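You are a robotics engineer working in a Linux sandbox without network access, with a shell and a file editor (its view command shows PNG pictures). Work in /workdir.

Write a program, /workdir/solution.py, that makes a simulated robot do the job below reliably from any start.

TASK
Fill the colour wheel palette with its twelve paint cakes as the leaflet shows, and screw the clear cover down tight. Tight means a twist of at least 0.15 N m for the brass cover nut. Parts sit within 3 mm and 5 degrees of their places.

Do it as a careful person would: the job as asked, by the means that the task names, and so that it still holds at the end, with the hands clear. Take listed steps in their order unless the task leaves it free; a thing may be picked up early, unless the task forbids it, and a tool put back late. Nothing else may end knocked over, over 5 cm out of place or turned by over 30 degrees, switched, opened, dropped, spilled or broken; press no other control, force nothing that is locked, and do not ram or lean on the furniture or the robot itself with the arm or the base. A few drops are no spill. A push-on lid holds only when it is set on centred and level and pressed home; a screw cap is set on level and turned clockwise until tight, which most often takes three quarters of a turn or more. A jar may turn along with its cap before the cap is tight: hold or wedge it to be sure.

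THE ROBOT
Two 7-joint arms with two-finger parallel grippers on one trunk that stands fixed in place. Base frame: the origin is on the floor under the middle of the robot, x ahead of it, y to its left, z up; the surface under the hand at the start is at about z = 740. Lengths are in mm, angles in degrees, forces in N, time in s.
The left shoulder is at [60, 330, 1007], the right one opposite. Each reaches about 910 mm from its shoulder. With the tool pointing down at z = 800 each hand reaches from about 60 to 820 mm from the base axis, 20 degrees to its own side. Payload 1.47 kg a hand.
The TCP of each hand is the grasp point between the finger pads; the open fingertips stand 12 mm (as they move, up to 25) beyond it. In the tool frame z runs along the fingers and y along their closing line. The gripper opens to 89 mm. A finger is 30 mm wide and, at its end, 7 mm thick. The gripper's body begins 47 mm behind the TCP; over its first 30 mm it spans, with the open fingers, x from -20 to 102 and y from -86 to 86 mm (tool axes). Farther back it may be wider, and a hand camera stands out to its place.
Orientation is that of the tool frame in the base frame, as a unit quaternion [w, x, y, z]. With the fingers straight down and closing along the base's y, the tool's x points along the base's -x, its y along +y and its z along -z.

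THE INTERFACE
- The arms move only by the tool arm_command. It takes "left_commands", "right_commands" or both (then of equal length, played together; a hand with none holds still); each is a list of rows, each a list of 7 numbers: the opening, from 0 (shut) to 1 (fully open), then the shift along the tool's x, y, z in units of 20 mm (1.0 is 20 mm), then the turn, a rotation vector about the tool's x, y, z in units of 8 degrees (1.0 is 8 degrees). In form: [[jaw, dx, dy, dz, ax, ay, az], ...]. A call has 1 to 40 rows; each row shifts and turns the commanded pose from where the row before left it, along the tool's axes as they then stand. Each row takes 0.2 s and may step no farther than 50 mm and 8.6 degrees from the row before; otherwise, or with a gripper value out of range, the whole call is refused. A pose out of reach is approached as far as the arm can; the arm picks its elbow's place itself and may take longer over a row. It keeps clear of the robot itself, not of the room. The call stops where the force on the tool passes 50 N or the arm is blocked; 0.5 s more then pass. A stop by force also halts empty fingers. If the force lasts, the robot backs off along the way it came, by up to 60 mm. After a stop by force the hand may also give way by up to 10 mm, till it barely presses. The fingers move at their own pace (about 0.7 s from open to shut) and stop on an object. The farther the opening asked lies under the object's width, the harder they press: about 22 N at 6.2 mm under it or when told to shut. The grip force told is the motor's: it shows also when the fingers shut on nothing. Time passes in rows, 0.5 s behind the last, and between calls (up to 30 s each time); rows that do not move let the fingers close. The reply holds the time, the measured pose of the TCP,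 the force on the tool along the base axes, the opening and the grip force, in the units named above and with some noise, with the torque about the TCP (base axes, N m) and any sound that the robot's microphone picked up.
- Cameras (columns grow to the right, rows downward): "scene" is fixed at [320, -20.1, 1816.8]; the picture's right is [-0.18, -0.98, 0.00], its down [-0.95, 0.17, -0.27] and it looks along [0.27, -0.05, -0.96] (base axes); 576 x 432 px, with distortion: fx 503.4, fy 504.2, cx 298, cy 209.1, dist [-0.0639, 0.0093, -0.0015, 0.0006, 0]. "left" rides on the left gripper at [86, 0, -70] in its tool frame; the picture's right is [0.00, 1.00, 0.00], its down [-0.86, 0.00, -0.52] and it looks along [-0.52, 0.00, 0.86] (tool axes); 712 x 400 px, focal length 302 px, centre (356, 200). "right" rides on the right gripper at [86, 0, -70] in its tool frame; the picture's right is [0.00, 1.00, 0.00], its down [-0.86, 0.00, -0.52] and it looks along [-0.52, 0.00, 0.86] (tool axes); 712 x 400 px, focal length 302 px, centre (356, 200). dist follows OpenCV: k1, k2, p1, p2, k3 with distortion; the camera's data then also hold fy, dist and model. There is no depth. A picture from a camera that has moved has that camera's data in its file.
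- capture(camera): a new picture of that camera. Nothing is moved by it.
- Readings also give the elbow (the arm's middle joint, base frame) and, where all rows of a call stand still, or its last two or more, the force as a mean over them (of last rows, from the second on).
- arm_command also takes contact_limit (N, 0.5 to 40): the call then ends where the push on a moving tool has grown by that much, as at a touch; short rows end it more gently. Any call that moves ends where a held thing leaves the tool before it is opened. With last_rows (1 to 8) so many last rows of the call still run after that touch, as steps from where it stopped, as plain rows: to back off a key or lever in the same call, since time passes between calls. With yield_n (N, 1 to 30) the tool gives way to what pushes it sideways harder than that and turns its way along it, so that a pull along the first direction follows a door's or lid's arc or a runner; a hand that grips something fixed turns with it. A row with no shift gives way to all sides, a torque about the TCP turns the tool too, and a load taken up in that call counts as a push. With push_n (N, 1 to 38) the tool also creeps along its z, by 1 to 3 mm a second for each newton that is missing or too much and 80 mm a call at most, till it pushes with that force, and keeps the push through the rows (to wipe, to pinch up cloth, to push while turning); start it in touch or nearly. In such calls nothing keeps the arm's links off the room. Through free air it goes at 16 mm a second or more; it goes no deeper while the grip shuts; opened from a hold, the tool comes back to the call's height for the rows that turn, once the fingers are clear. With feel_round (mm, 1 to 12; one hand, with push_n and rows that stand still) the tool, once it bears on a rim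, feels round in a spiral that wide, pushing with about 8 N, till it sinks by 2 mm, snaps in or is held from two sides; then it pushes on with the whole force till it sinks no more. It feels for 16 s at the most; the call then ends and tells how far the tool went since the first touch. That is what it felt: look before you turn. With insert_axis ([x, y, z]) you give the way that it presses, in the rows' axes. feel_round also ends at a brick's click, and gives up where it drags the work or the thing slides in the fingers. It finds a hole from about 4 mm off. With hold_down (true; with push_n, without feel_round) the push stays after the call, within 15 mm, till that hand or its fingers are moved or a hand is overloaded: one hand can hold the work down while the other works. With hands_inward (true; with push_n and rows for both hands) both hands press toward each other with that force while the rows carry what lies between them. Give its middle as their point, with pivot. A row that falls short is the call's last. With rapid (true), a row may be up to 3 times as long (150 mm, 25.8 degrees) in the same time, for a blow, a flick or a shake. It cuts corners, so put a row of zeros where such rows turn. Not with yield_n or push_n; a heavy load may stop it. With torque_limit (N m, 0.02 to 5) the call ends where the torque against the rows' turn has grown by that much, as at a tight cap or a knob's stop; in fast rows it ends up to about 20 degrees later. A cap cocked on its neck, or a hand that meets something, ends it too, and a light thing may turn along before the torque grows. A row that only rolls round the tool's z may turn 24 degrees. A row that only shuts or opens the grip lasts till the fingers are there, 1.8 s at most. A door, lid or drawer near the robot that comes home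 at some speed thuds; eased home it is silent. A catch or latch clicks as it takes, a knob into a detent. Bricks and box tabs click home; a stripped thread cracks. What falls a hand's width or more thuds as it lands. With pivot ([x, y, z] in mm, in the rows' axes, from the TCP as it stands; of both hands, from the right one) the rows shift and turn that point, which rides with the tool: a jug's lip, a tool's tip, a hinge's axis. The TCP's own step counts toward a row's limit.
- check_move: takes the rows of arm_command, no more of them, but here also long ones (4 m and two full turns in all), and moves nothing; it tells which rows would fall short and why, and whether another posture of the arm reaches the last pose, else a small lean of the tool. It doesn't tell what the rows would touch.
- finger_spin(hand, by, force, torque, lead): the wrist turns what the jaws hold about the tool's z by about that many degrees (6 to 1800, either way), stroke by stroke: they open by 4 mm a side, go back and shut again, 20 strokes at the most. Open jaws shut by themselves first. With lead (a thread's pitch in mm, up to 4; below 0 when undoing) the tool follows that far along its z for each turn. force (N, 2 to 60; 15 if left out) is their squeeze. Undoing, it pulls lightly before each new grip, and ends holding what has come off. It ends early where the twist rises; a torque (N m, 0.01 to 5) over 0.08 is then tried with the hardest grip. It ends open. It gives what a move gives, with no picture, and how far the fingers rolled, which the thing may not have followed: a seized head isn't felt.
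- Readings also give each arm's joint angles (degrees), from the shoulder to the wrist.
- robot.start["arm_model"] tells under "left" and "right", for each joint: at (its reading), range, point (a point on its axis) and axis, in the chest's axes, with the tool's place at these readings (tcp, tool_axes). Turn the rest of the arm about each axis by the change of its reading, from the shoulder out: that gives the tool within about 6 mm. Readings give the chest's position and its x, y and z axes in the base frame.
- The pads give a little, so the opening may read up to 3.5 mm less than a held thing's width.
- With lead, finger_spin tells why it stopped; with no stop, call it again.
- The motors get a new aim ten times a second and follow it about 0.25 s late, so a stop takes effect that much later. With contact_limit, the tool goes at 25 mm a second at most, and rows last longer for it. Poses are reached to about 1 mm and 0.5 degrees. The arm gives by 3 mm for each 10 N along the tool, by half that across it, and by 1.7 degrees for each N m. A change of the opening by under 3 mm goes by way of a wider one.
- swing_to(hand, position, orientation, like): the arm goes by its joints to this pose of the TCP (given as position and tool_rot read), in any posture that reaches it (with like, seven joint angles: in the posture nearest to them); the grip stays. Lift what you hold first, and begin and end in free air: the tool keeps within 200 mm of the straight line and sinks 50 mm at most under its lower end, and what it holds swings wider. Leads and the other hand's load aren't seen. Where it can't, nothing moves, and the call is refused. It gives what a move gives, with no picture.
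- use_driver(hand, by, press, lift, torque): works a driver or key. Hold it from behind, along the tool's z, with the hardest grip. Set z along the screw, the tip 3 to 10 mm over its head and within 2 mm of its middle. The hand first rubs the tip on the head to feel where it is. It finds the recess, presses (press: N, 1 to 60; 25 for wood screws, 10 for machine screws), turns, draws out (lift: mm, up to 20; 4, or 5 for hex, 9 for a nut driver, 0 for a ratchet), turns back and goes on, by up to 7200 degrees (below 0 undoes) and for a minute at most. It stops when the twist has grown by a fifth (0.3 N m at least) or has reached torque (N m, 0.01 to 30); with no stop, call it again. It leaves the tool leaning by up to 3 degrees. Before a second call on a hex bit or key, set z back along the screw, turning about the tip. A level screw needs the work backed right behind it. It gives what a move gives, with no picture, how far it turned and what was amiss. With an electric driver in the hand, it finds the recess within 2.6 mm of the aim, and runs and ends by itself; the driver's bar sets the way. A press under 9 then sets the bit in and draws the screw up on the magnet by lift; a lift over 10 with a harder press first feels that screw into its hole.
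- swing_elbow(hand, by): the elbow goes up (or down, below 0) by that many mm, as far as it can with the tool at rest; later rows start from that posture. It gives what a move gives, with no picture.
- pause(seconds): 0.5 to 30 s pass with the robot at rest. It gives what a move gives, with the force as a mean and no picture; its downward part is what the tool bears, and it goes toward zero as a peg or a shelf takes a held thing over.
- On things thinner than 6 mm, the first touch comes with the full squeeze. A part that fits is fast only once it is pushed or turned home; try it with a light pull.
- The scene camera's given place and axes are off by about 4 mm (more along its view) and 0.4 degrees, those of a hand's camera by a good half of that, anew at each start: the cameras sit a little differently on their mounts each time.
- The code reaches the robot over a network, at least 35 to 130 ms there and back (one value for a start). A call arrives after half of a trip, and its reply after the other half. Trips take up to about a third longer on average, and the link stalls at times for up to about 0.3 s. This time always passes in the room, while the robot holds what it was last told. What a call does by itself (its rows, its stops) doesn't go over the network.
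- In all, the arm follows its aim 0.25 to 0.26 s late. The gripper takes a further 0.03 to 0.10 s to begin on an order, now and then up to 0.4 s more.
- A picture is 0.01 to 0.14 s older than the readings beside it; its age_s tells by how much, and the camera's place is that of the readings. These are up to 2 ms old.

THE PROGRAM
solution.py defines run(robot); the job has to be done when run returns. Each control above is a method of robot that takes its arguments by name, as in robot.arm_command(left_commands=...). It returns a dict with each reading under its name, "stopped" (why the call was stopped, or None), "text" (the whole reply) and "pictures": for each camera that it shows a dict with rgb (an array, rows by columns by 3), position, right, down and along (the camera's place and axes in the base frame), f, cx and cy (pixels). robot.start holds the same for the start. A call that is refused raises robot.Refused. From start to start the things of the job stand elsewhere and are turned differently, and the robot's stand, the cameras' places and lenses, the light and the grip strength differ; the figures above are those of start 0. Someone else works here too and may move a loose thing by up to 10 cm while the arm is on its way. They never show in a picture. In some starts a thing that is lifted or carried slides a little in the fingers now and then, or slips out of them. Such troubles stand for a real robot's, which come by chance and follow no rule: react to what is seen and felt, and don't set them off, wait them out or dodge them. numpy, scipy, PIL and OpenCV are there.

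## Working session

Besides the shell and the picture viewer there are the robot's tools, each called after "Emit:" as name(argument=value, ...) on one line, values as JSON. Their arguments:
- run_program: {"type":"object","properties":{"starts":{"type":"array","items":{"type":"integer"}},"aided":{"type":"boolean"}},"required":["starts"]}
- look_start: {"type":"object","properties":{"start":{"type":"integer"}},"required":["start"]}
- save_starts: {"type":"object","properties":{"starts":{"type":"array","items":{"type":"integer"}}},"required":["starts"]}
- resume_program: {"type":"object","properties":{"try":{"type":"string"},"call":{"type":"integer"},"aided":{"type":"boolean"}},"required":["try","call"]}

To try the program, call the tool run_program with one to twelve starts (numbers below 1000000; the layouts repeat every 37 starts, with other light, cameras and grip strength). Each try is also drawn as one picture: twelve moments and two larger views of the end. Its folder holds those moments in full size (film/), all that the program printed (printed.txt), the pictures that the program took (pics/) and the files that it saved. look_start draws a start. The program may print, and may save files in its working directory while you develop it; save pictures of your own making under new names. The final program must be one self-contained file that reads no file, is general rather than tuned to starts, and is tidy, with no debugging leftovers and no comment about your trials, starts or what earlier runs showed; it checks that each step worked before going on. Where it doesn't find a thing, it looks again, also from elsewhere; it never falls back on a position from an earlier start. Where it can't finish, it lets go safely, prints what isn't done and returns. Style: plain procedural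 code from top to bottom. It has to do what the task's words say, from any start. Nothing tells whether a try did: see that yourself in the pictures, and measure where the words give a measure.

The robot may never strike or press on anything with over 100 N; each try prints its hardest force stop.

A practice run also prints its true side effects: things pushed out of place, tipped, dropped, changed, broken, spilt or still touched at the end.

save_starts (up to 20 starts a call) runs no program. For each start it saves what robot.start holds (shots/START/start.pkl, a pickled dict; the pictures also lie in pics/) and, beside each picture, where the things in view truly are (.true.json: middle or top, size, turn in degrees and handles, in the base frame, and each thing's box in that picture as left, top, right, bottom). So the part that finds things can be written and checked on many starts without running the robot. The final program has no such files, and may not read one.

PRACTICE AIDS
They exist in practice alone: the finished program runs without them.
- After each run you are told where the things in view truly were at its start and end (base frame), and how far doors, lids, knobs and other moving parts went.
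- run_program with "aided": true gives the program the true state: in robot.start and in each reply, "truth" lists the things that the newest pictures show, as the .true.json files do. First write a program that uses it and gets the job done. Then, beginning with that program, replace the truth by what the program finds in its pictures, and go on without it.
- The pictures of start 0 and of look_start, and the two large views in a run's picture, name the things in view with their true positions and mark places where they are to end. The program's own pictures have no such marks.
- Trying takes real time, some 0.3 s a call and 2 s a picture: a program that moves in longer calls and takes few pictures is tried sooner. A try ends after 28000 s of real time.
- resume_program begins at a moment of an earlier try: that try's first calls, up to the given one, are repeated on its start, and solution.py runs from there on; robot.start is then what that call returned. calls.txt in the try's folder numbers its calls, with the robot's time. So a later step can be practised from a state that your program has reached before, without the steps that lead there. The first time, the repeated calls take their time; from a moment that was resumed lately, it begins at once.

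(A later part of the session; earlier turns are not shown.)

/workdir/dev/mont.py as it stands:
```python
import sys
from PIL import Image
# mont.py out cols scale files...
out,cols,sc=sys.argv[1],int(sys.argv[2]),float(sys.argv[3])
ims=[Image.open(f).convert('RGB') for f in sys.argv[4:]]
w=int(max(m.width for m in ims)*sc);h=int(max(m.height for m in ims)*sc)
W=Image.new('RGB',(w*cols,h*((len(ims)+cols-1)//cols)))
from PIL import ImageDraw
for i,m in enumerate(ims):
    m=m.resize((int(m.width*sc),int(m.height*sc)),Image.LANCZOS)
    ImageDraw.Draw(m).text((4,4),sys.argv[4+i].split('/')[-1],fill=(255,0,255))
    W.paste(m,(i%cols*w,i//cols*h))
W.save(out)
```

```bash
cd /workdir; head -75 runs/005_start0/printed.txt | cut -c1-220; ls runs/005_start0/ runs/005_start0/pics | grep -v json | tr '\n' ' '
```

```text
go right [ 600 -320  900] err [-1.1  0.3  0.9] [0. 0. 0.] None F [0.0, 0.1, -0.8] gap 88.7 J [-12.4, 17.3, 14.9, 106.8, -5.2, 56.5, -175.3] t 3.0 []
[598.9, -319.7, 900.9]
   still [598.9, -319.7, 900.9] [0.0, 0.0, 1.0, 0.0] [0.3, 0.0, -0.5] 88.7 4.5
   still [598.9, -319.7, 900.9] [0.0, 0.0, 1.0, 0.0] [0.4, 0.3, -0.1] 88.7 5.3
   still [598.9, -319.7, 900.9] [0.0, 0.0, 1.0, 0.0] [0.2, 0.3, -0.4] 88.7 6.1
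[598.9, -319.7, 900.9]
0.3 [598.7, -319.7, 899.7]
0.3 [598.7, -319.7, 899.8]
-0.3 [598.7, -319.7, 899.8]
-0.3 [599.9, -320.0, 899.7]
1 [598.7, -319.8, 899.9]
1 [597.8, -319.6, 899.8]
go right [ 600 -320  785] err [-2.3  2.3 -0.2] [0. 0. 0.] None F [0.3, -0.7, -0.2] gap 88.7 J [-11.3, 28.2, 13.4, 112.1, -9.6, 40.8, -172.1] t 13.5 []
   still [597.3, -317.7, 784.7] [0.0, 0.0, 1.0, 0.0] [0.1, -0.6, 0.0] 88.7 14.5
touch 1.0 [600.0, -320.6, 761.2] [-0.8, 0.1, 0.3] 88.7 stopped in row 25 (right hand): the force on the tool changed by as much as was asked; the commanded pose now lies on the row's line, as far along as the tool got
   still [599.5, -321.6, 761.3] [0.0, 0.0, 1.0, 0.0] [0.6, -0.1, 0.8] 88.7 21.1
go right [ 600 -320  785] err [0.5 0.5 0.1] [0. 0. 0.] None F [0.5, -0.3, -0.4] gap 52.6 J [-13.8, 28.8, 16.0, 111.5, -11.6, 41.3, -171.0] t 22.8 []
   still [599.5, -319.1, 785.5] [0.0, 0.0, 1.0, 0.0] [-0.1, 0.4, 0.7] 52.6 24.5
touch 0.6 [600.4, -318.5, 771.4] [0.5, 0.4, 0.7] 52.6 stopped in row 17 (right hand): the force on the tool changed by as much as was asked; the commanded pose now lies on the row's line, as far along as the tool got
   still [600.4, -318.5, 771.4] [0.0, 0.0, 1.0, 0.0] [-1.5, 0.3, -0.1] 52.6 29.5
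go right [ 600 -320  785] err [ 0.1 -0.4  0.5] [0. 0. 0.] None F [-0.1, -1.1, -0.3] gap 35.7 J [-14.1, 28.8, 16.2, 111.5, -11.7, 41.3, -171.0] t 30.8 []
   still [600.0, -320.4, 785.4] [0.0, 0.0, 1.0, 0.0] [0.0, -0.1, 0.2] 35.7 31.8
touch 0.4 [600.0, -320.7, 773.5] [-0.4, 1.3, 0.3] 35.7 stopped in row 15 (right hand): the force on the tool changed by as much as was asked; the commanded pose now lies on the row's line, as far along as the tool got
   still [600.0, -320.8, 773.5] [0.0, 0.0, 1.0, 0.0] [-0.5, -0.3, 0.4] 35.7 36.3
go right [ 600 -320  785] err [0.  1.1 0.2] [0. 0. 0.] None F [-0.2, -1.0, 0.2] gap 26.0 J [-14.1, 28.8, 16.4, 111.5, -11.9, 41.3, -170.8] t 37.1 []
   still [600.2, -318.8, 785.3] [0.0, 0.0, 1.0, 0.0] [0.5, 0.0, -0.3] 26.0 38.1
touch 0.29 [600.1, -319.5, 774.1] [0.3, -1.0, 0.6] 26.0 stopped in row 12 (right hand): the force on the tool changed by as much as was asked; the commanded pose now lies on the row's line, as far along as the tool got
   still [600.3, -319.5, 774.1] [0.0, 0.0, 1.0, 0.0] [-1.1, -0.6, 0.4] 26.0 42.2
go right [ 600 -320  785] err [ 0.   0.7 -0.1] [0. 0. 0.] None F [-0.3, 0.4, 0.3] gap 0.0 J [-14.3, 28.9, 16.5, 111.5, -12.0, 41.3, -170.8] t 43.5 []
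   still [600.0, -319.3, 784.9] [0.0, 0.0, 1.0, 0.0] [0.0, -0.5, -0.4] 0.0 44.4
touch 0.0 [599.6, -319.6, 773.4] [-0.2, 0.4, 0.2] 0.0 stopped in row 14 (right hand): the force on the tool changed by as much as was asked; the commanded pose now lies on the row's line, as far along as the tool got
   still [599.5, -320.5, 773.5] [0.0, 0.0, 1.0, 0.0] [0.0, -0.4, 0.6] 0.0 48.9
clock: 48.9
left_position: [513.5, 243.1, 1001.0]
left_tool_rot: [0.0, 0.0, 1.0, 0.0]
left_ft_force: [-0.6, 0.2, -0.6]
left_mean force: [0.09, 0.24, -0.01]
left_torque: [-0.02, -0.01, 0.02]
left_finger_gap: 88.9
left_finger_force: 0.1
left_joint angles: [10.0, -2.7, 0.8, 114.3, 0.0, 68.3, -169.2]
left_elbow: [97.0, 323.4, 1303.0]
right_position: [599.5, -320.5, 773.5]
right_tool_rot: [0.0, 0.0, 1.0, 0.0]
right_ft_force: [0.0, -0.4, 0.6]
right_mean force: [0.15, 0.02, 0.34]
right_torque: [0.02, -0.03, -0.03]
right_finger_gap: 0.0
right_finger_force: 17.7
right_joint angles: [-14.2, 30.2, 16.2, 111.7, -12.6, 39.8, -170.4]
right_elbow: [247.8, -363.3, 1236.3]
right joints allow a turn about the tool's z of: [360.0, -30.0]
chest position: [0.1, -0.1, 1006.9]
chest axes: [[1.0, 0.0, 0.0], [0.0, 1.0, 0.0], [0.0, 0.0, 1.0]]
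right hand would fall short: row 1 (row 1: joint 7 at its end (1 is at the shoulder); short by 219.0 mm and 0.0 degrees; no clear posture reaches the last pose from here)
go right [ 600 -320  900] err [ 1.2  0.  -1.3] [ 0.   -0.11  0.  ] None F [-0.5, 0.3, -0.9] gap 88.6 J [-16.8, 18.2, 19.8, 106.4, -7.4, 56.4, -173.9] t 50.3 []
   still [601.7, -319.7, 898.9] [0.001, 0.0, 1.0, 0.0] [0.0, -0.9, 0.9] 88.6 51.3
go right [ 488.72 -143.    886.67] err [-2.22 -1.8   0.13] [-0.11  0.11  0.  ] None F [1.2, 0.2, -0.6] gap 88.6 J [-5.2, 5.6, 29.2, 125.1, -3.6, 50.2, -153.8] t 53.1 []
   still [486.8, -144.9, 886.8] [-0.002, 0.0, 1.0, 0.0] [-0.3, 0.0, -0.1] 88.6 54.1
go right [ 545.37 -143.    888.87] err [ 0.93  2.4  -0.77] [-0.02  0.07 -0.11] None F [0.3, -0.2, -0.5] gap 88.6 J [-1.2, 36.8, 26.3, 81.2, -5.7, 88.4, -155.0] t 55.7 []
   still [546.2, -140.5, 888.3] [-0.216, 0.001, 0.976, 0.0] [0.2, 0.3, -0.1] 88.6 56.7
go right [ 509.47 -130.47  861.02] err [-0.17 -0.93  0.28] [-0.15 -0.06 -0.03] None F [0.2, -0.6, -0.1] gap 88.6 J [2.9, 12.6, 21.7, 120.9, -6.4, 47.5, -106.5] t 58.8 []
   still [509.1, -130.9, 861.5] [0.001, 0.381, 0.925, 0.0] [-0.9, -0.4, -0.4] 88.6 59.8
go right [ 522.   -125.28  861.02] err [-0.3  -0.62  1.08] [-0.08  0.08 -0.16] None F [0.1, 0.1, 0.9] gap 88.6 J [8.2, 14.6, 16.5, 117.6, -5.5, 48.7, -62.0] t 61.6 []
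   still [521.6, -126.0, 862.1] [0.0, 0.707, 0.707, -0.001] [0.6, 0.8, 0.0] 88.6 62.6
go right [ 522.   -166.37  888.87] err [ 0.    0.47 -1.07] [ 0.16 -0.16 -0.04] None F [-0.6, 0.8, -0.3] gap 88.6 J [-7.6, 7.5, 18.9, 125.5, 31.4, 46.6, -100.6] t 64.1 []
   still [522.2, -166.1, 887.8] [-0.152, 0.691, 0.689, 0.155] [-0.5, 0.3, -1.2] 88.6 65.1
go right [ 534.53 -130.47  861.02] err [-1.13  0.67  2.38] [-0.06 -0.15 -0.08] None F [-0.6, -0.2, 0.4] gap 88.6 J [10.9, 15.7, 12.7, 115.6, -4.6, 49.1, -18.7] t 67.2 []
   still [533.7, -128.9, 863.2] [0.0, 0.924, 0.384, 0.001] [-0.4, 0.5, -0.1] 88.6 68.2
go right [ 539.72 -143.    861.02] err [ 0.48 -0.8  -0.62] [ 0.11  0.46 -0.  ] None F [-0.5, 0.4, -0.8] gap 88.6 J [15.0, 16.1, 6.5, 115.1, -2.1, 49.3, 22.7] t 70.0 []
   still [540.5, -143.4, 860.3] [-0.001, 1.0, 0.001, -0.003] [-1.0, -0.1, -1.3] 88.6 71.0
go right [ 498.63 -143.    888.87] err [ 0.87 -0.3  -1.47] [ 0.05 -0.18 -0.22] None F [0.1, 0.0, 0.6] gap 88.6 J [18.4, -2.8, 5.4, 142.7, -30.4, 19.4, 50.9] t 72.7 []
   still [499.2, -143.2, 886.7] [0.0, 0.976, -0.001, 0.217] [0.5, 0.0, 0.6] 88.6 73.7
go right [ 605.69 -143.    860.74] err [ 0.31 -0.2   1.46] [-0.11  0.07  0.02] None F [1.0, 0.3, -0.2] gap 88.6 J [13.0, 50.2, 5.5, 58.8, 2.9, 95.1, 17.0] t 75.8 []
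   still [605.8, -143.2, 861.8] [0.003, 0.976, 0.001, -0.217] [-0.1, -0.5, 0.2] 88.6 76.8
runs/005_start0/: calls.txt film film.png log.pkl pics printed.txt solution.py  runs/005_start0/pics: 000_left.png 000_right.png 000_scene.png 016_right.png 022_right.png 028_right.png 034_right.png 040_right.png 050_right.png 053_right.png 057_right.png 060_right.png 064_right.png 067_right.png 071_right.png 074_right.png 078_right.png 081_right.png 087_right.png 093_right.png 102_right.png 113_left.png 121_left.png 129_left.png 
```

```bash
cd /workdir/runs/005_start0/pics; python3 ../../../dev/mont.py /tmp/b.png 2 1.3 087_right.png 093_right.png 102_right.png 034_right.png; python3 -c "
from PIL import Image
W=Image.new('RGB',(1500,500))
for i,f in enumerate(['113_left.png','121_left.png','129_left.png']):
    W.paste(Image.open(f).crop((276,120,436,280)).resize((500,500),Image.BICUBIC),(i*500,0))
W.save('/tmp/a.png')
"
```

```text
(no output)
```

View /tmp/b.png

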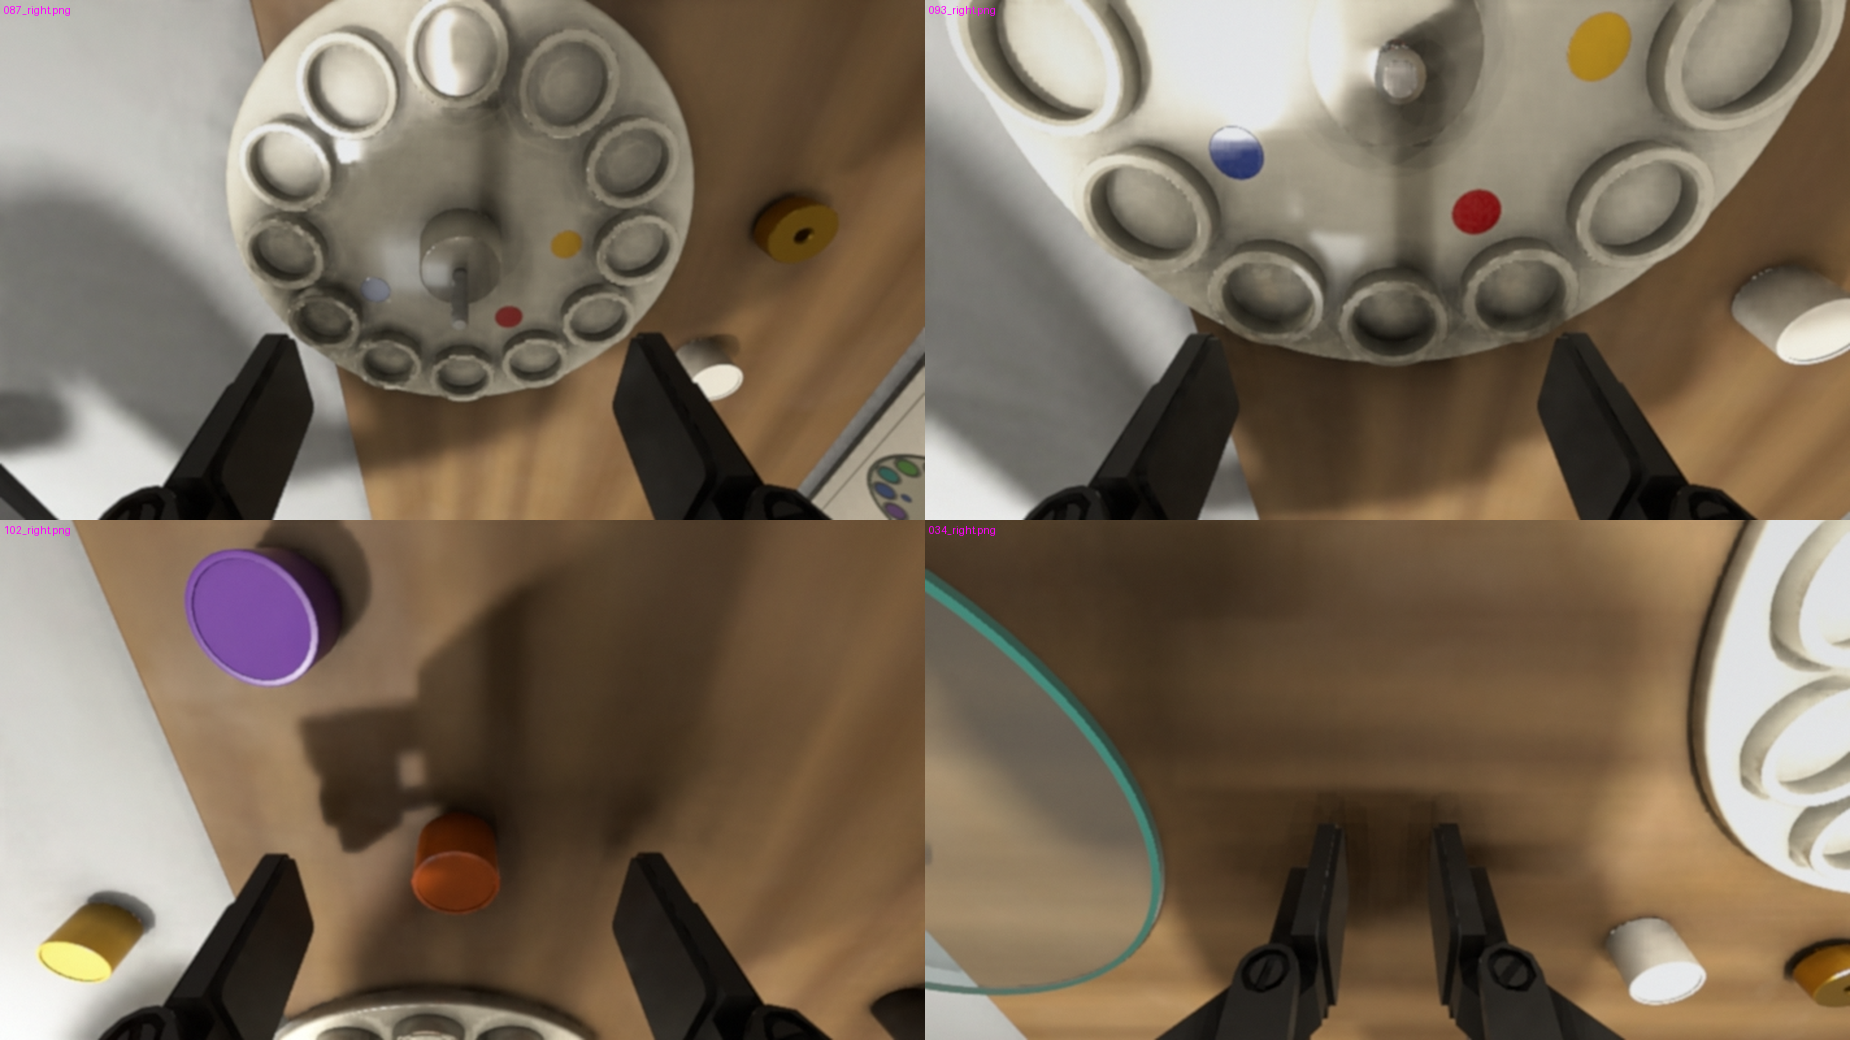

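View /tmp/a.png

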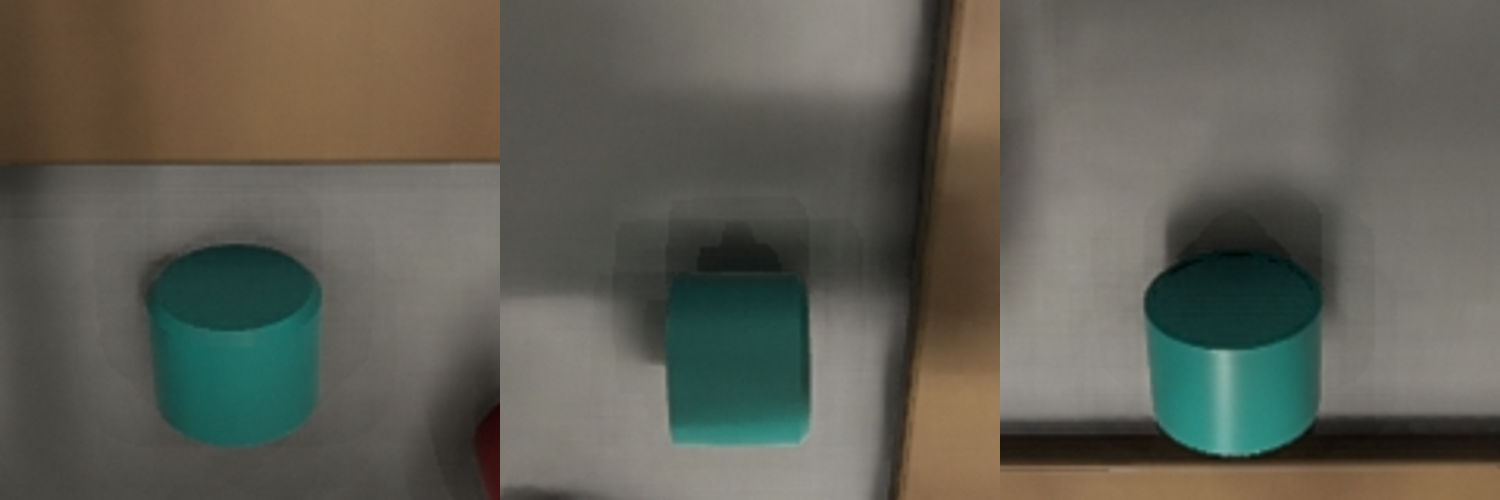

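```bash
cd /workdir; cat > dev/chk.py <<'E'
import pickle,numpy as np
from scipy.spatial.transform import Rotation as Rot
np.set_printoptions(precision=3,suppress=True,linewidth=160)
for s in range(0,37,3):
    d=pickle.load(open(f'shots/{s}/start.pkl','rb'))
    for h in ('left','right'):
        c=d['pictures'][h]; q=d[h+'_tool_rot']; R=Rot.from_quat([*q[1:],q[0]]).as_matrix()
        print(s,h,R.T@(np.array(c['position'])-d[h+'_position']),R.T@np.array(c['along']),c['f'],c['cx'],c['cy'],c.get('dist'),c['rgb'].shape,end=' | ')
    print(d['pictures']['scene']['f'])
L=pickle.load(open('runs/005_start0/log.pkl','rb'))
for e in L[:12]:
    d=e['state'];c=e['pic'];h='right'
    q=d[h+'_tool_rot']; R=Rot.from_quat([*q[1:],q[0]]).as_matrix()
    print(e['tag'],R.T@(np.array(c['position'])-d[h+'_position']),R.T@np.array(c['along']),R.T@np.array(c['right']))
print({k:v for k,v in L[0]['pic'].items() if k!='rgb'})
E
python3 dev/chk.py; python3 -c "
import cv2,scipy,numpy;print(cv2.__version__,scipy.__version__,numpy.__version__)"
```

```text
0 left [ 86.    0.1 -70.1] [-0.519  0.     0.855] 302.3 356.0 200.0 None (400, 712, 3) | 0 right [ 85.   -0.8 -70.5] [-0.519  0.     0.855] 302.3 356.0 200.0 None (400, 712, 3) | 503.4
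3 left [ 86.   -0.7 -69.8] [-0.518  0.     0.856] 302.3 356.0 200.0 None (400, 712, 3) | 3 right [ 85.058   0.8   -70.87 ] [-0.518  0.     0.856] 302.3 356.0 200.0 None (400, 712, 3) | 516.4
6 left [ 85.7   0.2 -69.7] [-0.518  0.001  0.855] 302.3 356.0 200.0 None (400, 712, 3) | 6 right [ 86.2  -0.7 -70.9] [-0.518  0.001  0.856] 302.3 356.0 200.0 None (400, 712, 3) | 459.1
9 left [ 85.4  -0.7 -70.1] [-0.517  0.     0.856] 302.3 356.0 200.0 None (400, 712, 3) | 9 right [ 85.599   0.771 -70.6  ] [-0.517 -0.001  0.856] 302.3 356.0 200.0 None (400, 712, 3) | 478.9
12 left [ 85.5   0.1 -70. ] [-0.516  0.001  0.856] 302.3 356.0 200.0 None (400, 712, 3) | 12 right [ 86.8  -0.4 -70.9] [-0.517  0.001  0.856] 302.3 356.0 200.0 None (400, 712, 3) | 445.4
15 left [ 85.    0.2 -70.2] [-0.516  0.001  0.857] 302.3 356.0 200.0 None (400, 712, 3) | 15 right [ 86.6   0.2 -71.1] [-0.516  0.001  0.857] 302.3 356.0 200.0 None (400, 712, 3) | 459.8
18 left [ 85.6  -0.4 -69.9] [-0.516  0.001  0.857] 302.3 356.0 200.0 None (400, 712, 3) | 18 right [ 85.058   0.6   -71.07 ] [-0.515 -0.001  0.857] 302.3 356.0 200.0 None (400, 712, 3) | 563.1
21 left [ 85.3  -0.4 -69.8] [-0.517 -0.     0.856] 302.3 356.0 200.0 None (400, 712, 3) | 21 right [ 86.158   0.8   -70.972] [-0.516 -0.001  0.856] 302.3 356.0 200.0 None (400, 712, 3) | 528.7
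24 left [ 86.2  -0.3 -69.9] [-0.518  0.001  0.855] 302.3 356.0 200.0 None (400, 712, 3) | 24 right [ 84.9    0.07 -70.9 ] [-0.518  0.     0.855] 302.3 356.0 200.0 None (400, 712, 3) | 490.5
27 left [ 85.6  -0.5 -70. ] [-0.517  0.001  0.856] 302.3 356.0 200.0 None (400, 712, 3) | 27 right [ 85.358   0.6   -70.871] [-0.517 -0.     0.856] 302.3 356.0 200.0 None (400, 712, 3) | 558.9
30 left [ 85.2   0.1 -70. ] [-0.516  0.001  0.856] 302.3 356.0 200.0 None (400, 712, 3) | 30 right [ 86.299   0.373 -70.7  ] [-0.517 -0.     0.856] 302.3 356.0 200.0 None (400, 712, 3) | 563.1
33 left [ 85.4  -0.3 -69.7] [-0.516 -0.001  0.856] 302.3 356.0 200.0 None (400, 712, 3) | 33 right [ 86.2   1.1 -70.9] [-0.517 -0.001  0.856] 302.3 356.0 200.0 None (400, 712, 3) | 502.7
36 left [ 85.2   0.1 -70.1] [-0.518 -0.001  0.856] 302.3 356.0 200.0 None (400, 712, 3) | 36 right [ 86.199   0.772 -71.2  ] [-0.518 -0.002  0.856] 302.3 356.0 200.0 None (400, 712, 3) | 405.4
jaw1.00 [ 84.5  -0.5 -70.8] [-0.519  0.     0.855] [-0.  1. -0.]
jaw0.60 [ 85.1  -0.5 -70.6] [-0.519  0.     0.855] [-0.  1. -0.]
jaw0.40 [ 84.9  -0.4 -70.8] [-0.518  0.     0.855] [ 0.  1. -0.]
jaw0.29 [ 84.9  -0.5 -70.7] [-0.518  0.     0.855] [ 0.  1. -0.]
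jaw0.00 [ 84.9  -0.5 -70.8] [-0.518  0.     0.855] [ 0.  1. -0.]
pal [ 85.184  -0.8   -70.76 ] [-0.52   0.001  0.854] [-0.001  1.    -0.001]
pal [ 85.288  -0.636 -71.157] [-0.519  0.     0.855] [0. 1. 0.]
pal [ 84.439   0.248 -70.756] [-0.518  0.     0.856] [-0.001  1.    -0.001]
pal [ 85.2     0.9   -70.722] [-0.517  0.001  0.856] [-0.001  1.    -0.002]
pal [ 85.356   0.681 -71.008] [-0.516  0.001  0.856] [ 0.  1. -0.]
pal [ 85.618   0.891 -70.841] [-0.516 -0.     0.857] [-0.002  1.    -0.001]
pal [ 86.277   0.432 -70.62 ] [-0.516  0.     0.856] [-0.001  1.    -0.001]
{'position': array([ 512.8, -318.2,  855.5]), 'right': array([0., 1., 0.]), 'down': array([ 0.855, -0.   ,  0.519]), 'along': array([ 0.519,  0.   , -0.855]), 'f': 302.3, 'cx': 356.0, 'cy': 200.0, 'age_s': 0.046}
4.12.0 1.16.1 2.3.5
```

```bash
cd /workdir; cat > dev/v0.py <<'E'
import pickle,numpy as np,cv2,sys
from scipy.spatial.transform import Rotation as Rot
from scipy.optimize import least_squares
from scipy.ndimage import map_coordinates
np.set_printoptions(precision=3,suppress=True,linewidth=160)
L=[e for e in pickle.load(open('runs/005_start0/log.pkl','rb')) if e['tag'] in('pal','stud','well')]
A=np.array([[0,1,0],[-0.8551,0,-0.5186],[-0.5186,0,0.8551]]).T
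def camp(e,mode):
    c=e['pic']
    if mode=='cam': return np.array(c['position']),np.array([c['right'],c['down'],c['along']]).T
    d=e['state'];q=d['right_tool_rot']; R=Rot.from_quat([*q[1:],q[0]]).as_matrix()
    if mode=='mix': R=np.array([c['right'],c['down'],c['along']]).T@A.T
    return np.array(d['right_position'])+R@[86,0,-70],R@A
def proj(cam,P,he):
    o,M=cam
    o=o+M@he[:3]; M=M@Rot.from_rotvec(np.radians(he[3:6])).as_matrix()
    q=(P-o)@M
    return q[...,:2]/q[...,2:]*302.3*(1+he[6]/100)+[356+he[7],200+he[7]]
# dots first
def dots(rgb):
    hsv=cv2.cvtColor(cv2.GaussianBlur(rgb,(0,0),.7),cv2.COLOR_RGB2HSV).astype(int)
    return hsv
if __name__=='__main__':
    W=[]
    for e in L[:10]:
        W.append(e['pic']['rgb'])
    e=L[1]
    im=cv2.resize(e['pic']['rgb'][40:360,196:516],None,fx=4,fy=4,interpolation=cv2.INTER_CUBIC)
    e2=L[8]
    im2=cv2.resize(e2['pic']['rgb'][40:360,196:516],None,fx=4,fy=4,interpolation=cv2.INTER_CUBIC)
    cv2.imwrite('/tmp/a.png',cv2.resize(np.hstack([im,im2]),None,fx=.75,fy=.75)[...,::-1])
E
python3 dev/v0.py
```

```text
(no output)
```

View /tmp/a.png

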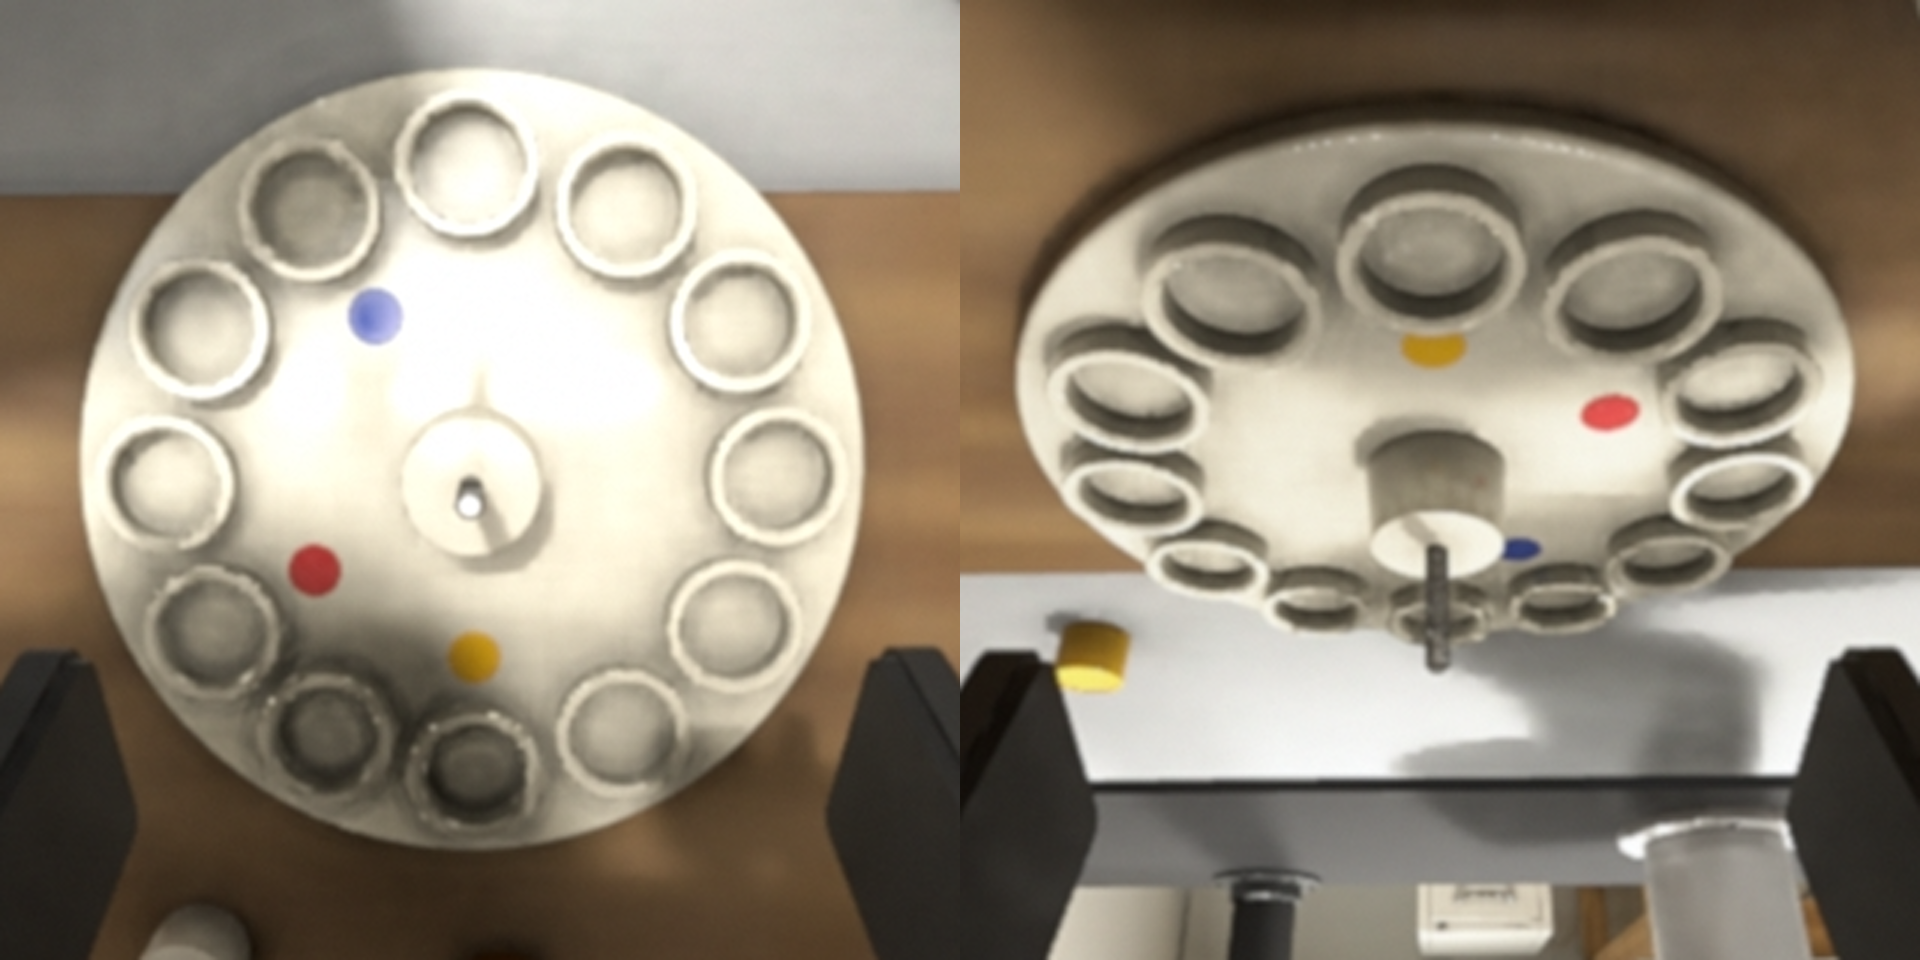

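```bash
cd /workdir; cat > dev/v1.py <<'E'
from v0 import *
mode=sys.argv[1]
names='x y z yaw tx ty Rd Rw ri ro hr rdot Rdot hub_r hub_h'.split()
g0=np.array([522,-143,757,1,0,0,99,76,13.6,16.8,9,6.5,47,15,24.])
def model(g):
    x,y,z,yaw,tx,ty,Rd,Rw,ri,ro,hr,rdot,Rdot,hub_r,hub_h=g
    P=[];T=[];K=[]
    def circ(c,r,n,k):
        a=np.arange(n)*2*np.pi/n
        P.append(np.array(c)+r*np.c_[np.cos(a),np.sin(a),0*a]);T.append(np.c_[-np.sin(a),np.cos(a),0*a]);K.extend([k]*n)
    circ([0,0,0],Rd,120,0)
    for i in range(12):
        a=np.radians(-30*i);c=[Rw*np.cos(a),Rw*np.sin(a),hr]
        circ(c,ri,20,1);circ(c,ro,20,2)
    for i in (0,2,5):
        a=np.radians(-30*i);circ([Rdot*np.cos(a),Rdot*np.sin(a),0.1],rdot,24,3)
    circ([0,0,hub_h],hub_r,30,4)
    R=Rot.from_euler('zxy',[yaw,tx,ty],degrees=True).as_matrix()
    return np.vstack(P)@R.T+[x,y,z],np.vstack(T)@R.T,np.array(K)
imgs=[np.sqrt(e['pic']['rgb'].astype(np.float32)+4) for e in L]
cams=[camp(e,mode) for e in L]
def edges(img,uv,n,w,pol):
    s=np.arange(-w-1,w+1.01,.25)
    t=np.c_[-n[:,1],n[:,0]]
    prof=0
    for o in (-1,0,1):
        p=uv[:,None]+n[:,None]*s[None,:,None]+o*t[:,None]
        prof=prof+cv2.remap(img,p[...,0].astype(np.float32),p[...,1].astype(np.float32),cv2.INTER_CUBIC)/3
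    d=(prof[:,4:]-prof[:,:-4]);s=s[2:-2]
    m=np.linalg.norm(d,axis=2)
    m=np.where(pol[:,None]*d.sum(2)<0,0,m)
    i=np.clip(m.argmax(1),1,len(s)-2);k=np.arange(len(uv))
    a,b,c=m[k,i-1],m[k,i],m[k,i+1]
    ok=(b>a)&(b>c)&(b>0.35)
    return s[i]+.25*.5*(a-c)/np.minimum(a-2*b+c,-1e-6),ok
g=g0.copy();he=np.zeros(8);he[7]=-0.5
N=len(L);dv=np.zeros((N,3))
for it,w in enumerate([6,6,4,4,3,2,2,1.5,1.5,1.5]):
    P,T,K=model(g);obs=[]
    for j,(im,cam) in enumerate(zip(imgs,cams)):
        uv=proj(cam,P+dv[j],he);t=proj(cam,P+dv[j]+.1*T,he)-uv;t/=np.linalg.norm(t,axis=1)[:,None];n=np.c_[-t[:,1],t[:,0]]
        out=proj(cam,P+dv[j]+.1*np.cross(T,[0,0,1]),he)-uv; n*=np.sign((out*n).sum(1))[:,None]
        s,ok=edges(im,uv,n,w,np.array([0,1,-1,1,0])[K])
        ok&=(uv[:,0]>5)&(uv[:,0]<707)&(uv[:,1]>5)&(uv[:,1]<395)&~((uv[:,1]>250)&(abs(uv[:,0]-356)>110))
        if it<2: ok&=(K==0)|(K==3)
        obs.append((np.where(ok)[0],(uv+n*s[:,None])[ok],n[ok]))
    pv=len(sys.argv)>2 and it>5
    def res(x):
        P,_,_=model(x[:15]);he_=x[15:23];d=x[23:].reshape(-1,3)
        r=[((proj(c,P[i]+d[j],he_)-q)*n).sum(1) for j,(c,(i,q,n)) in enumerate(zip(cams,obs))]
        return np.concatenate(r+[(x[:15]-g0)*.05,he_[:6]*.05,[he_[6]*100,(he_[7]+.5)*100],d.ravel()*(.5 if pv else 100)])
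    o=least_squares(res,np.r_[g,he,dv.ravel()],loss='cauchy',f_scale=max(.3,w/6));g=o.x[:15];he=o.x[15:23];dv=o.x[23:].reshape(-1,3)
print(dict(zip(names,g.round(2).tolist())),he,'med',np.median(abs(o.fun)),len(o.fun))
if pv: print(dv.T)
W=[]
for j in (8,11):
    im=cv2.resize(L[j]['pic']['rgb'],None,fx=3,fy=3,interpolation=cv2.INTER_CUBIC)
    for u in proj(cams[j],model(g)[0]+dv[j],he): cv2.circle(im,tuple(((u+.5)*3-.5).round().astype(int).tolist()),1,(255,0,255),-1)
    W.append(im[:900,570:1570])
cv2.imwrite('/tmp/a.png',np.hstack(W)[...,::-1])
E
for m in tcp mix cam; do PYTHONPATH=dev python3 dev/v1.py $m; PYTHONPATH=dev python3 dev/v1.py $m 1; done
```

```text
Traceback (most recent call last):
  File "/workdir/dev/v1.py", line 1, in <module>
    from v0 import *
  File "/workdir/dev/v0.py", line 1, in <module>
    import pickle,numpy as np,cv2,sys
ModuleNotFoundError: No module named 'cv2'
Traceback (most recent call last):
  File "/workdir/dev/v1.py", line 1, in <module>
    from v0 import *
  File "/workdir/dev/v0.py", line 1, in <module>
    import pickle,numpy as np,cv2,sys
ModuleNotFoundError: No module named 'cv2'
Traceback (most recent call last):
  File "/workdir/dev/v1.py", line 1, in <module>
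    from v0 import *
  File "/workdir/dev/v0.py", line 1, in <module>
    import pickle,numpy as np,cv2,sys
ModuleNotFoundError: No module named 'cv2'
Traceback (most recent call last):
  File "/workdir/dev/v1.py", line 1, in <module>
    from v0 import *
  File "/workdir/dev/v0.py", line 1, in <module>
    import pickle,numpy as np,cv2,sys
ModuleNotFoundError: No module named 'cv2'
Traceback (most recent call last):
  File "/workdir/dev/v1.py", line 1, in <module>
    from v0 import *
  File "/workdir/dev/v0.py", line 1, in <module>
    import pickle,numpy as np,cv2,sys
ModuleNotFoundError: No module named 'cv2'
Traceback (most recent call last):
  File "/workdir/dev/v1.py", line 1, in <module>
    from v0 import *
  File "/workdir/dev/v0.py", line 1, in <module>
    import pickle,numpy as np,cv2,sys
ModuleNotFoundError: No module named 'cv2'
```

View /tmp/a.png

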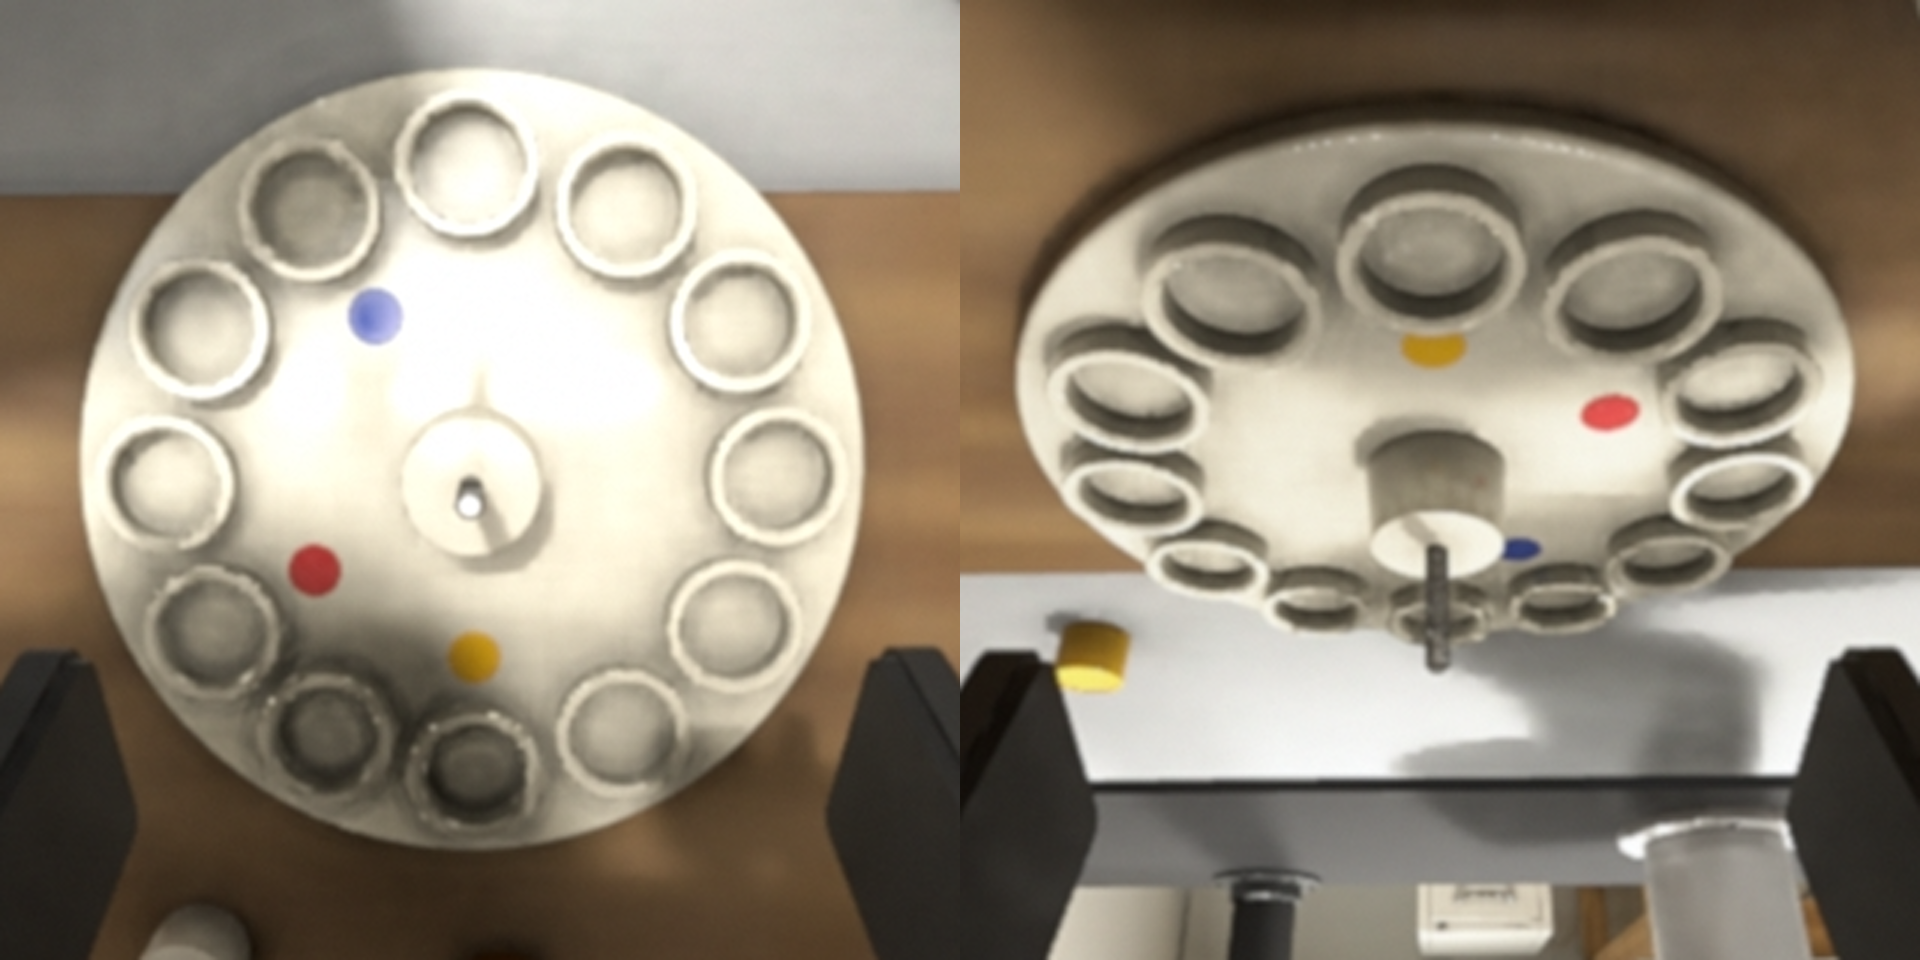

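```bash
cd /workdir; sed -i "s#cv2.imwrite('/tmp/a.png',np.hstack(W)#cv2.imwrite('/tmp/a.png',cv2.resize(np.hstack(W),None,fx=.75,fy=.75,interpolation=cv2.INTER_AREA)#" dev/v1.py; for m in tcp mix cam; do python3 dev/v1.py $m; python3 dev/v1.py $m 1; done
```

```text
{'x': 521.9, 'y': -142.8, 'z': 757.69, 'yaw': 0.57, 'tx': -0.06, 'ty': 0.02, 'Rd': 100.66, 'Rw': 76.4, 'ri': 13.46, 'ro': 17.08, 'hr': 7.58, 'rdot': 6.67, 'Rdot': 47.55, 'hub_r': 16.04, 'hub_h': 22.37} [-0.283  0.495  2.358  0.251  0.012  0.119 -1.703 -0.5  ] med 0.3062265640195035 7198
{'x': 522.03, 'y': -142.83, 'z': 757.64, 'yaw': 0.48, 'tx': -0.04, 'ty': 0.02, 'Rd': 100.44, 'Rw': 76.22, 'ri': 13.44, 'ro': 17.05, 'hr': 7.56, 'rdot': 6.66, 'Rdot': 47.44, 'hub_r': 15.99, 'hub_h': 22.34} [-0.002  0.577  3.132  0.28  -0.037  0.196 -1.812 -0.5  ] med 0.30203965351357615 7208
[[-0.19  -0.185  0.029 -0.029  0.177 -0.136  0.045 -0.088  0.012  0.043  0.16   0.155]
 [-0.126  0.088 -0.148 -0.054 -0.18  -0.094  0.217  0.314 -0.107  0.056 -0.237  0.595]
 [ 0.143  0.145 -0.112 -0.117  0.081 -0.132 -0.089  0.081  0.219 -0.002 -0.116 -0.072]]
{'x': 522.2, 'y': -142.73, 'z': 757.45, 'yaw': 0.49, 'tx': 0.02, 'ty': -0.1, 'Rd': 99.8, 'Rw': 75.7, 'ri': 13.34, 'ro': 16.93, 'hr': 7.62, 'rdot': 6.63, 'Rdot': 47.16, 'hub_r': 15.91, 'hub_h': 22.38} [-0.204  0.574  3.414  0.237  0.034  0.152 -1.184 -0.5  ] med 0.31756074718812166 7218
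{'x': 522.19, 'y': -142.76, 'z': 757.67, 'yaw': 0.46, 'tx': -0.03, 'ty': -0.09, 'Rd': 100.32, 'Rw': 76.13, 'ri': 13.41, 'ro': 17.03, 'hr': 7.55, 'rdot': 6.65, 'Rdot': 47.4, 'hub_r': 15.99, 'hub_h': 22.31} [-0.097  0.411  3.284  0.183  0.002  0.171 -1.749 -0.5  ] med 0.30273067740508075 7216
[[-0.036 -0.113 -0.009 -0.009  0.116 -0.047  0.003 -0.032  0.082 -0.071  0.078  0.042]
 [ 0.045  0.075 -0.151 -0.084 -0.069 -0.138  0.012  0.118  0.1    0.058 -0.37   0.502]
 [ 0.297  0.115 -0.128 -0.114  0.119 -0.157 -0.101  0.114  0.067 -0.008 -0.121 -0.031]]
{'x': 522.99, 'y': -143.23, 'z': 757.79, 'yaw': 0.54, 'tx': -0.01, 'ty': -0.11, 'Rd': 99.51, 'Rw': 75.53, 'ri': 13.31, 'ro': 16.89, 'hr': 7.54, 'rdot': 6.61, 'Rdot': 47.02, 'hub_r': 15.88, 'hub_h': 22.2} [-0.376 -0.126  3.79   0.132  0.074  0.106 -1.033 -0.5  ] med 0.32212814641577375 7215
{'x': 522.99, 'y': -143.31, 'z': 758.17, 'yaw': 0.46, 'tx': -0.03, 'ty': -0.09, 'Rd': 100.09, 'Rw': 75.96, 'ri': 13.38, 'ro': 16.99, 'hr': 7.53, 'rdot': 6.64, 'Rdot': 47.29, 'hub_r': 15.94, 'hub_h': 22.27} [-0.019  0.199  3.768  0.193  0.003  0.169 -1.801 -0.5  ] med 0.30312896860958394 7216
[[-0.209 -0.023  0.297  0.165  0.147 -0.186 -0.109 -0.059  0.038 -0.255 -0.024  0.27 ]
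 [-0.125  0.098 -0.273  0.013  0.02  -0.151  0.089  0.072  0.085  0.077 -0.286  0.384]
 [ 0.621  0.462 -0.054 -0.139  0.21  -0.19  -0.313  0.107 -0.108 -0.16  -0.079  0.067]]
```

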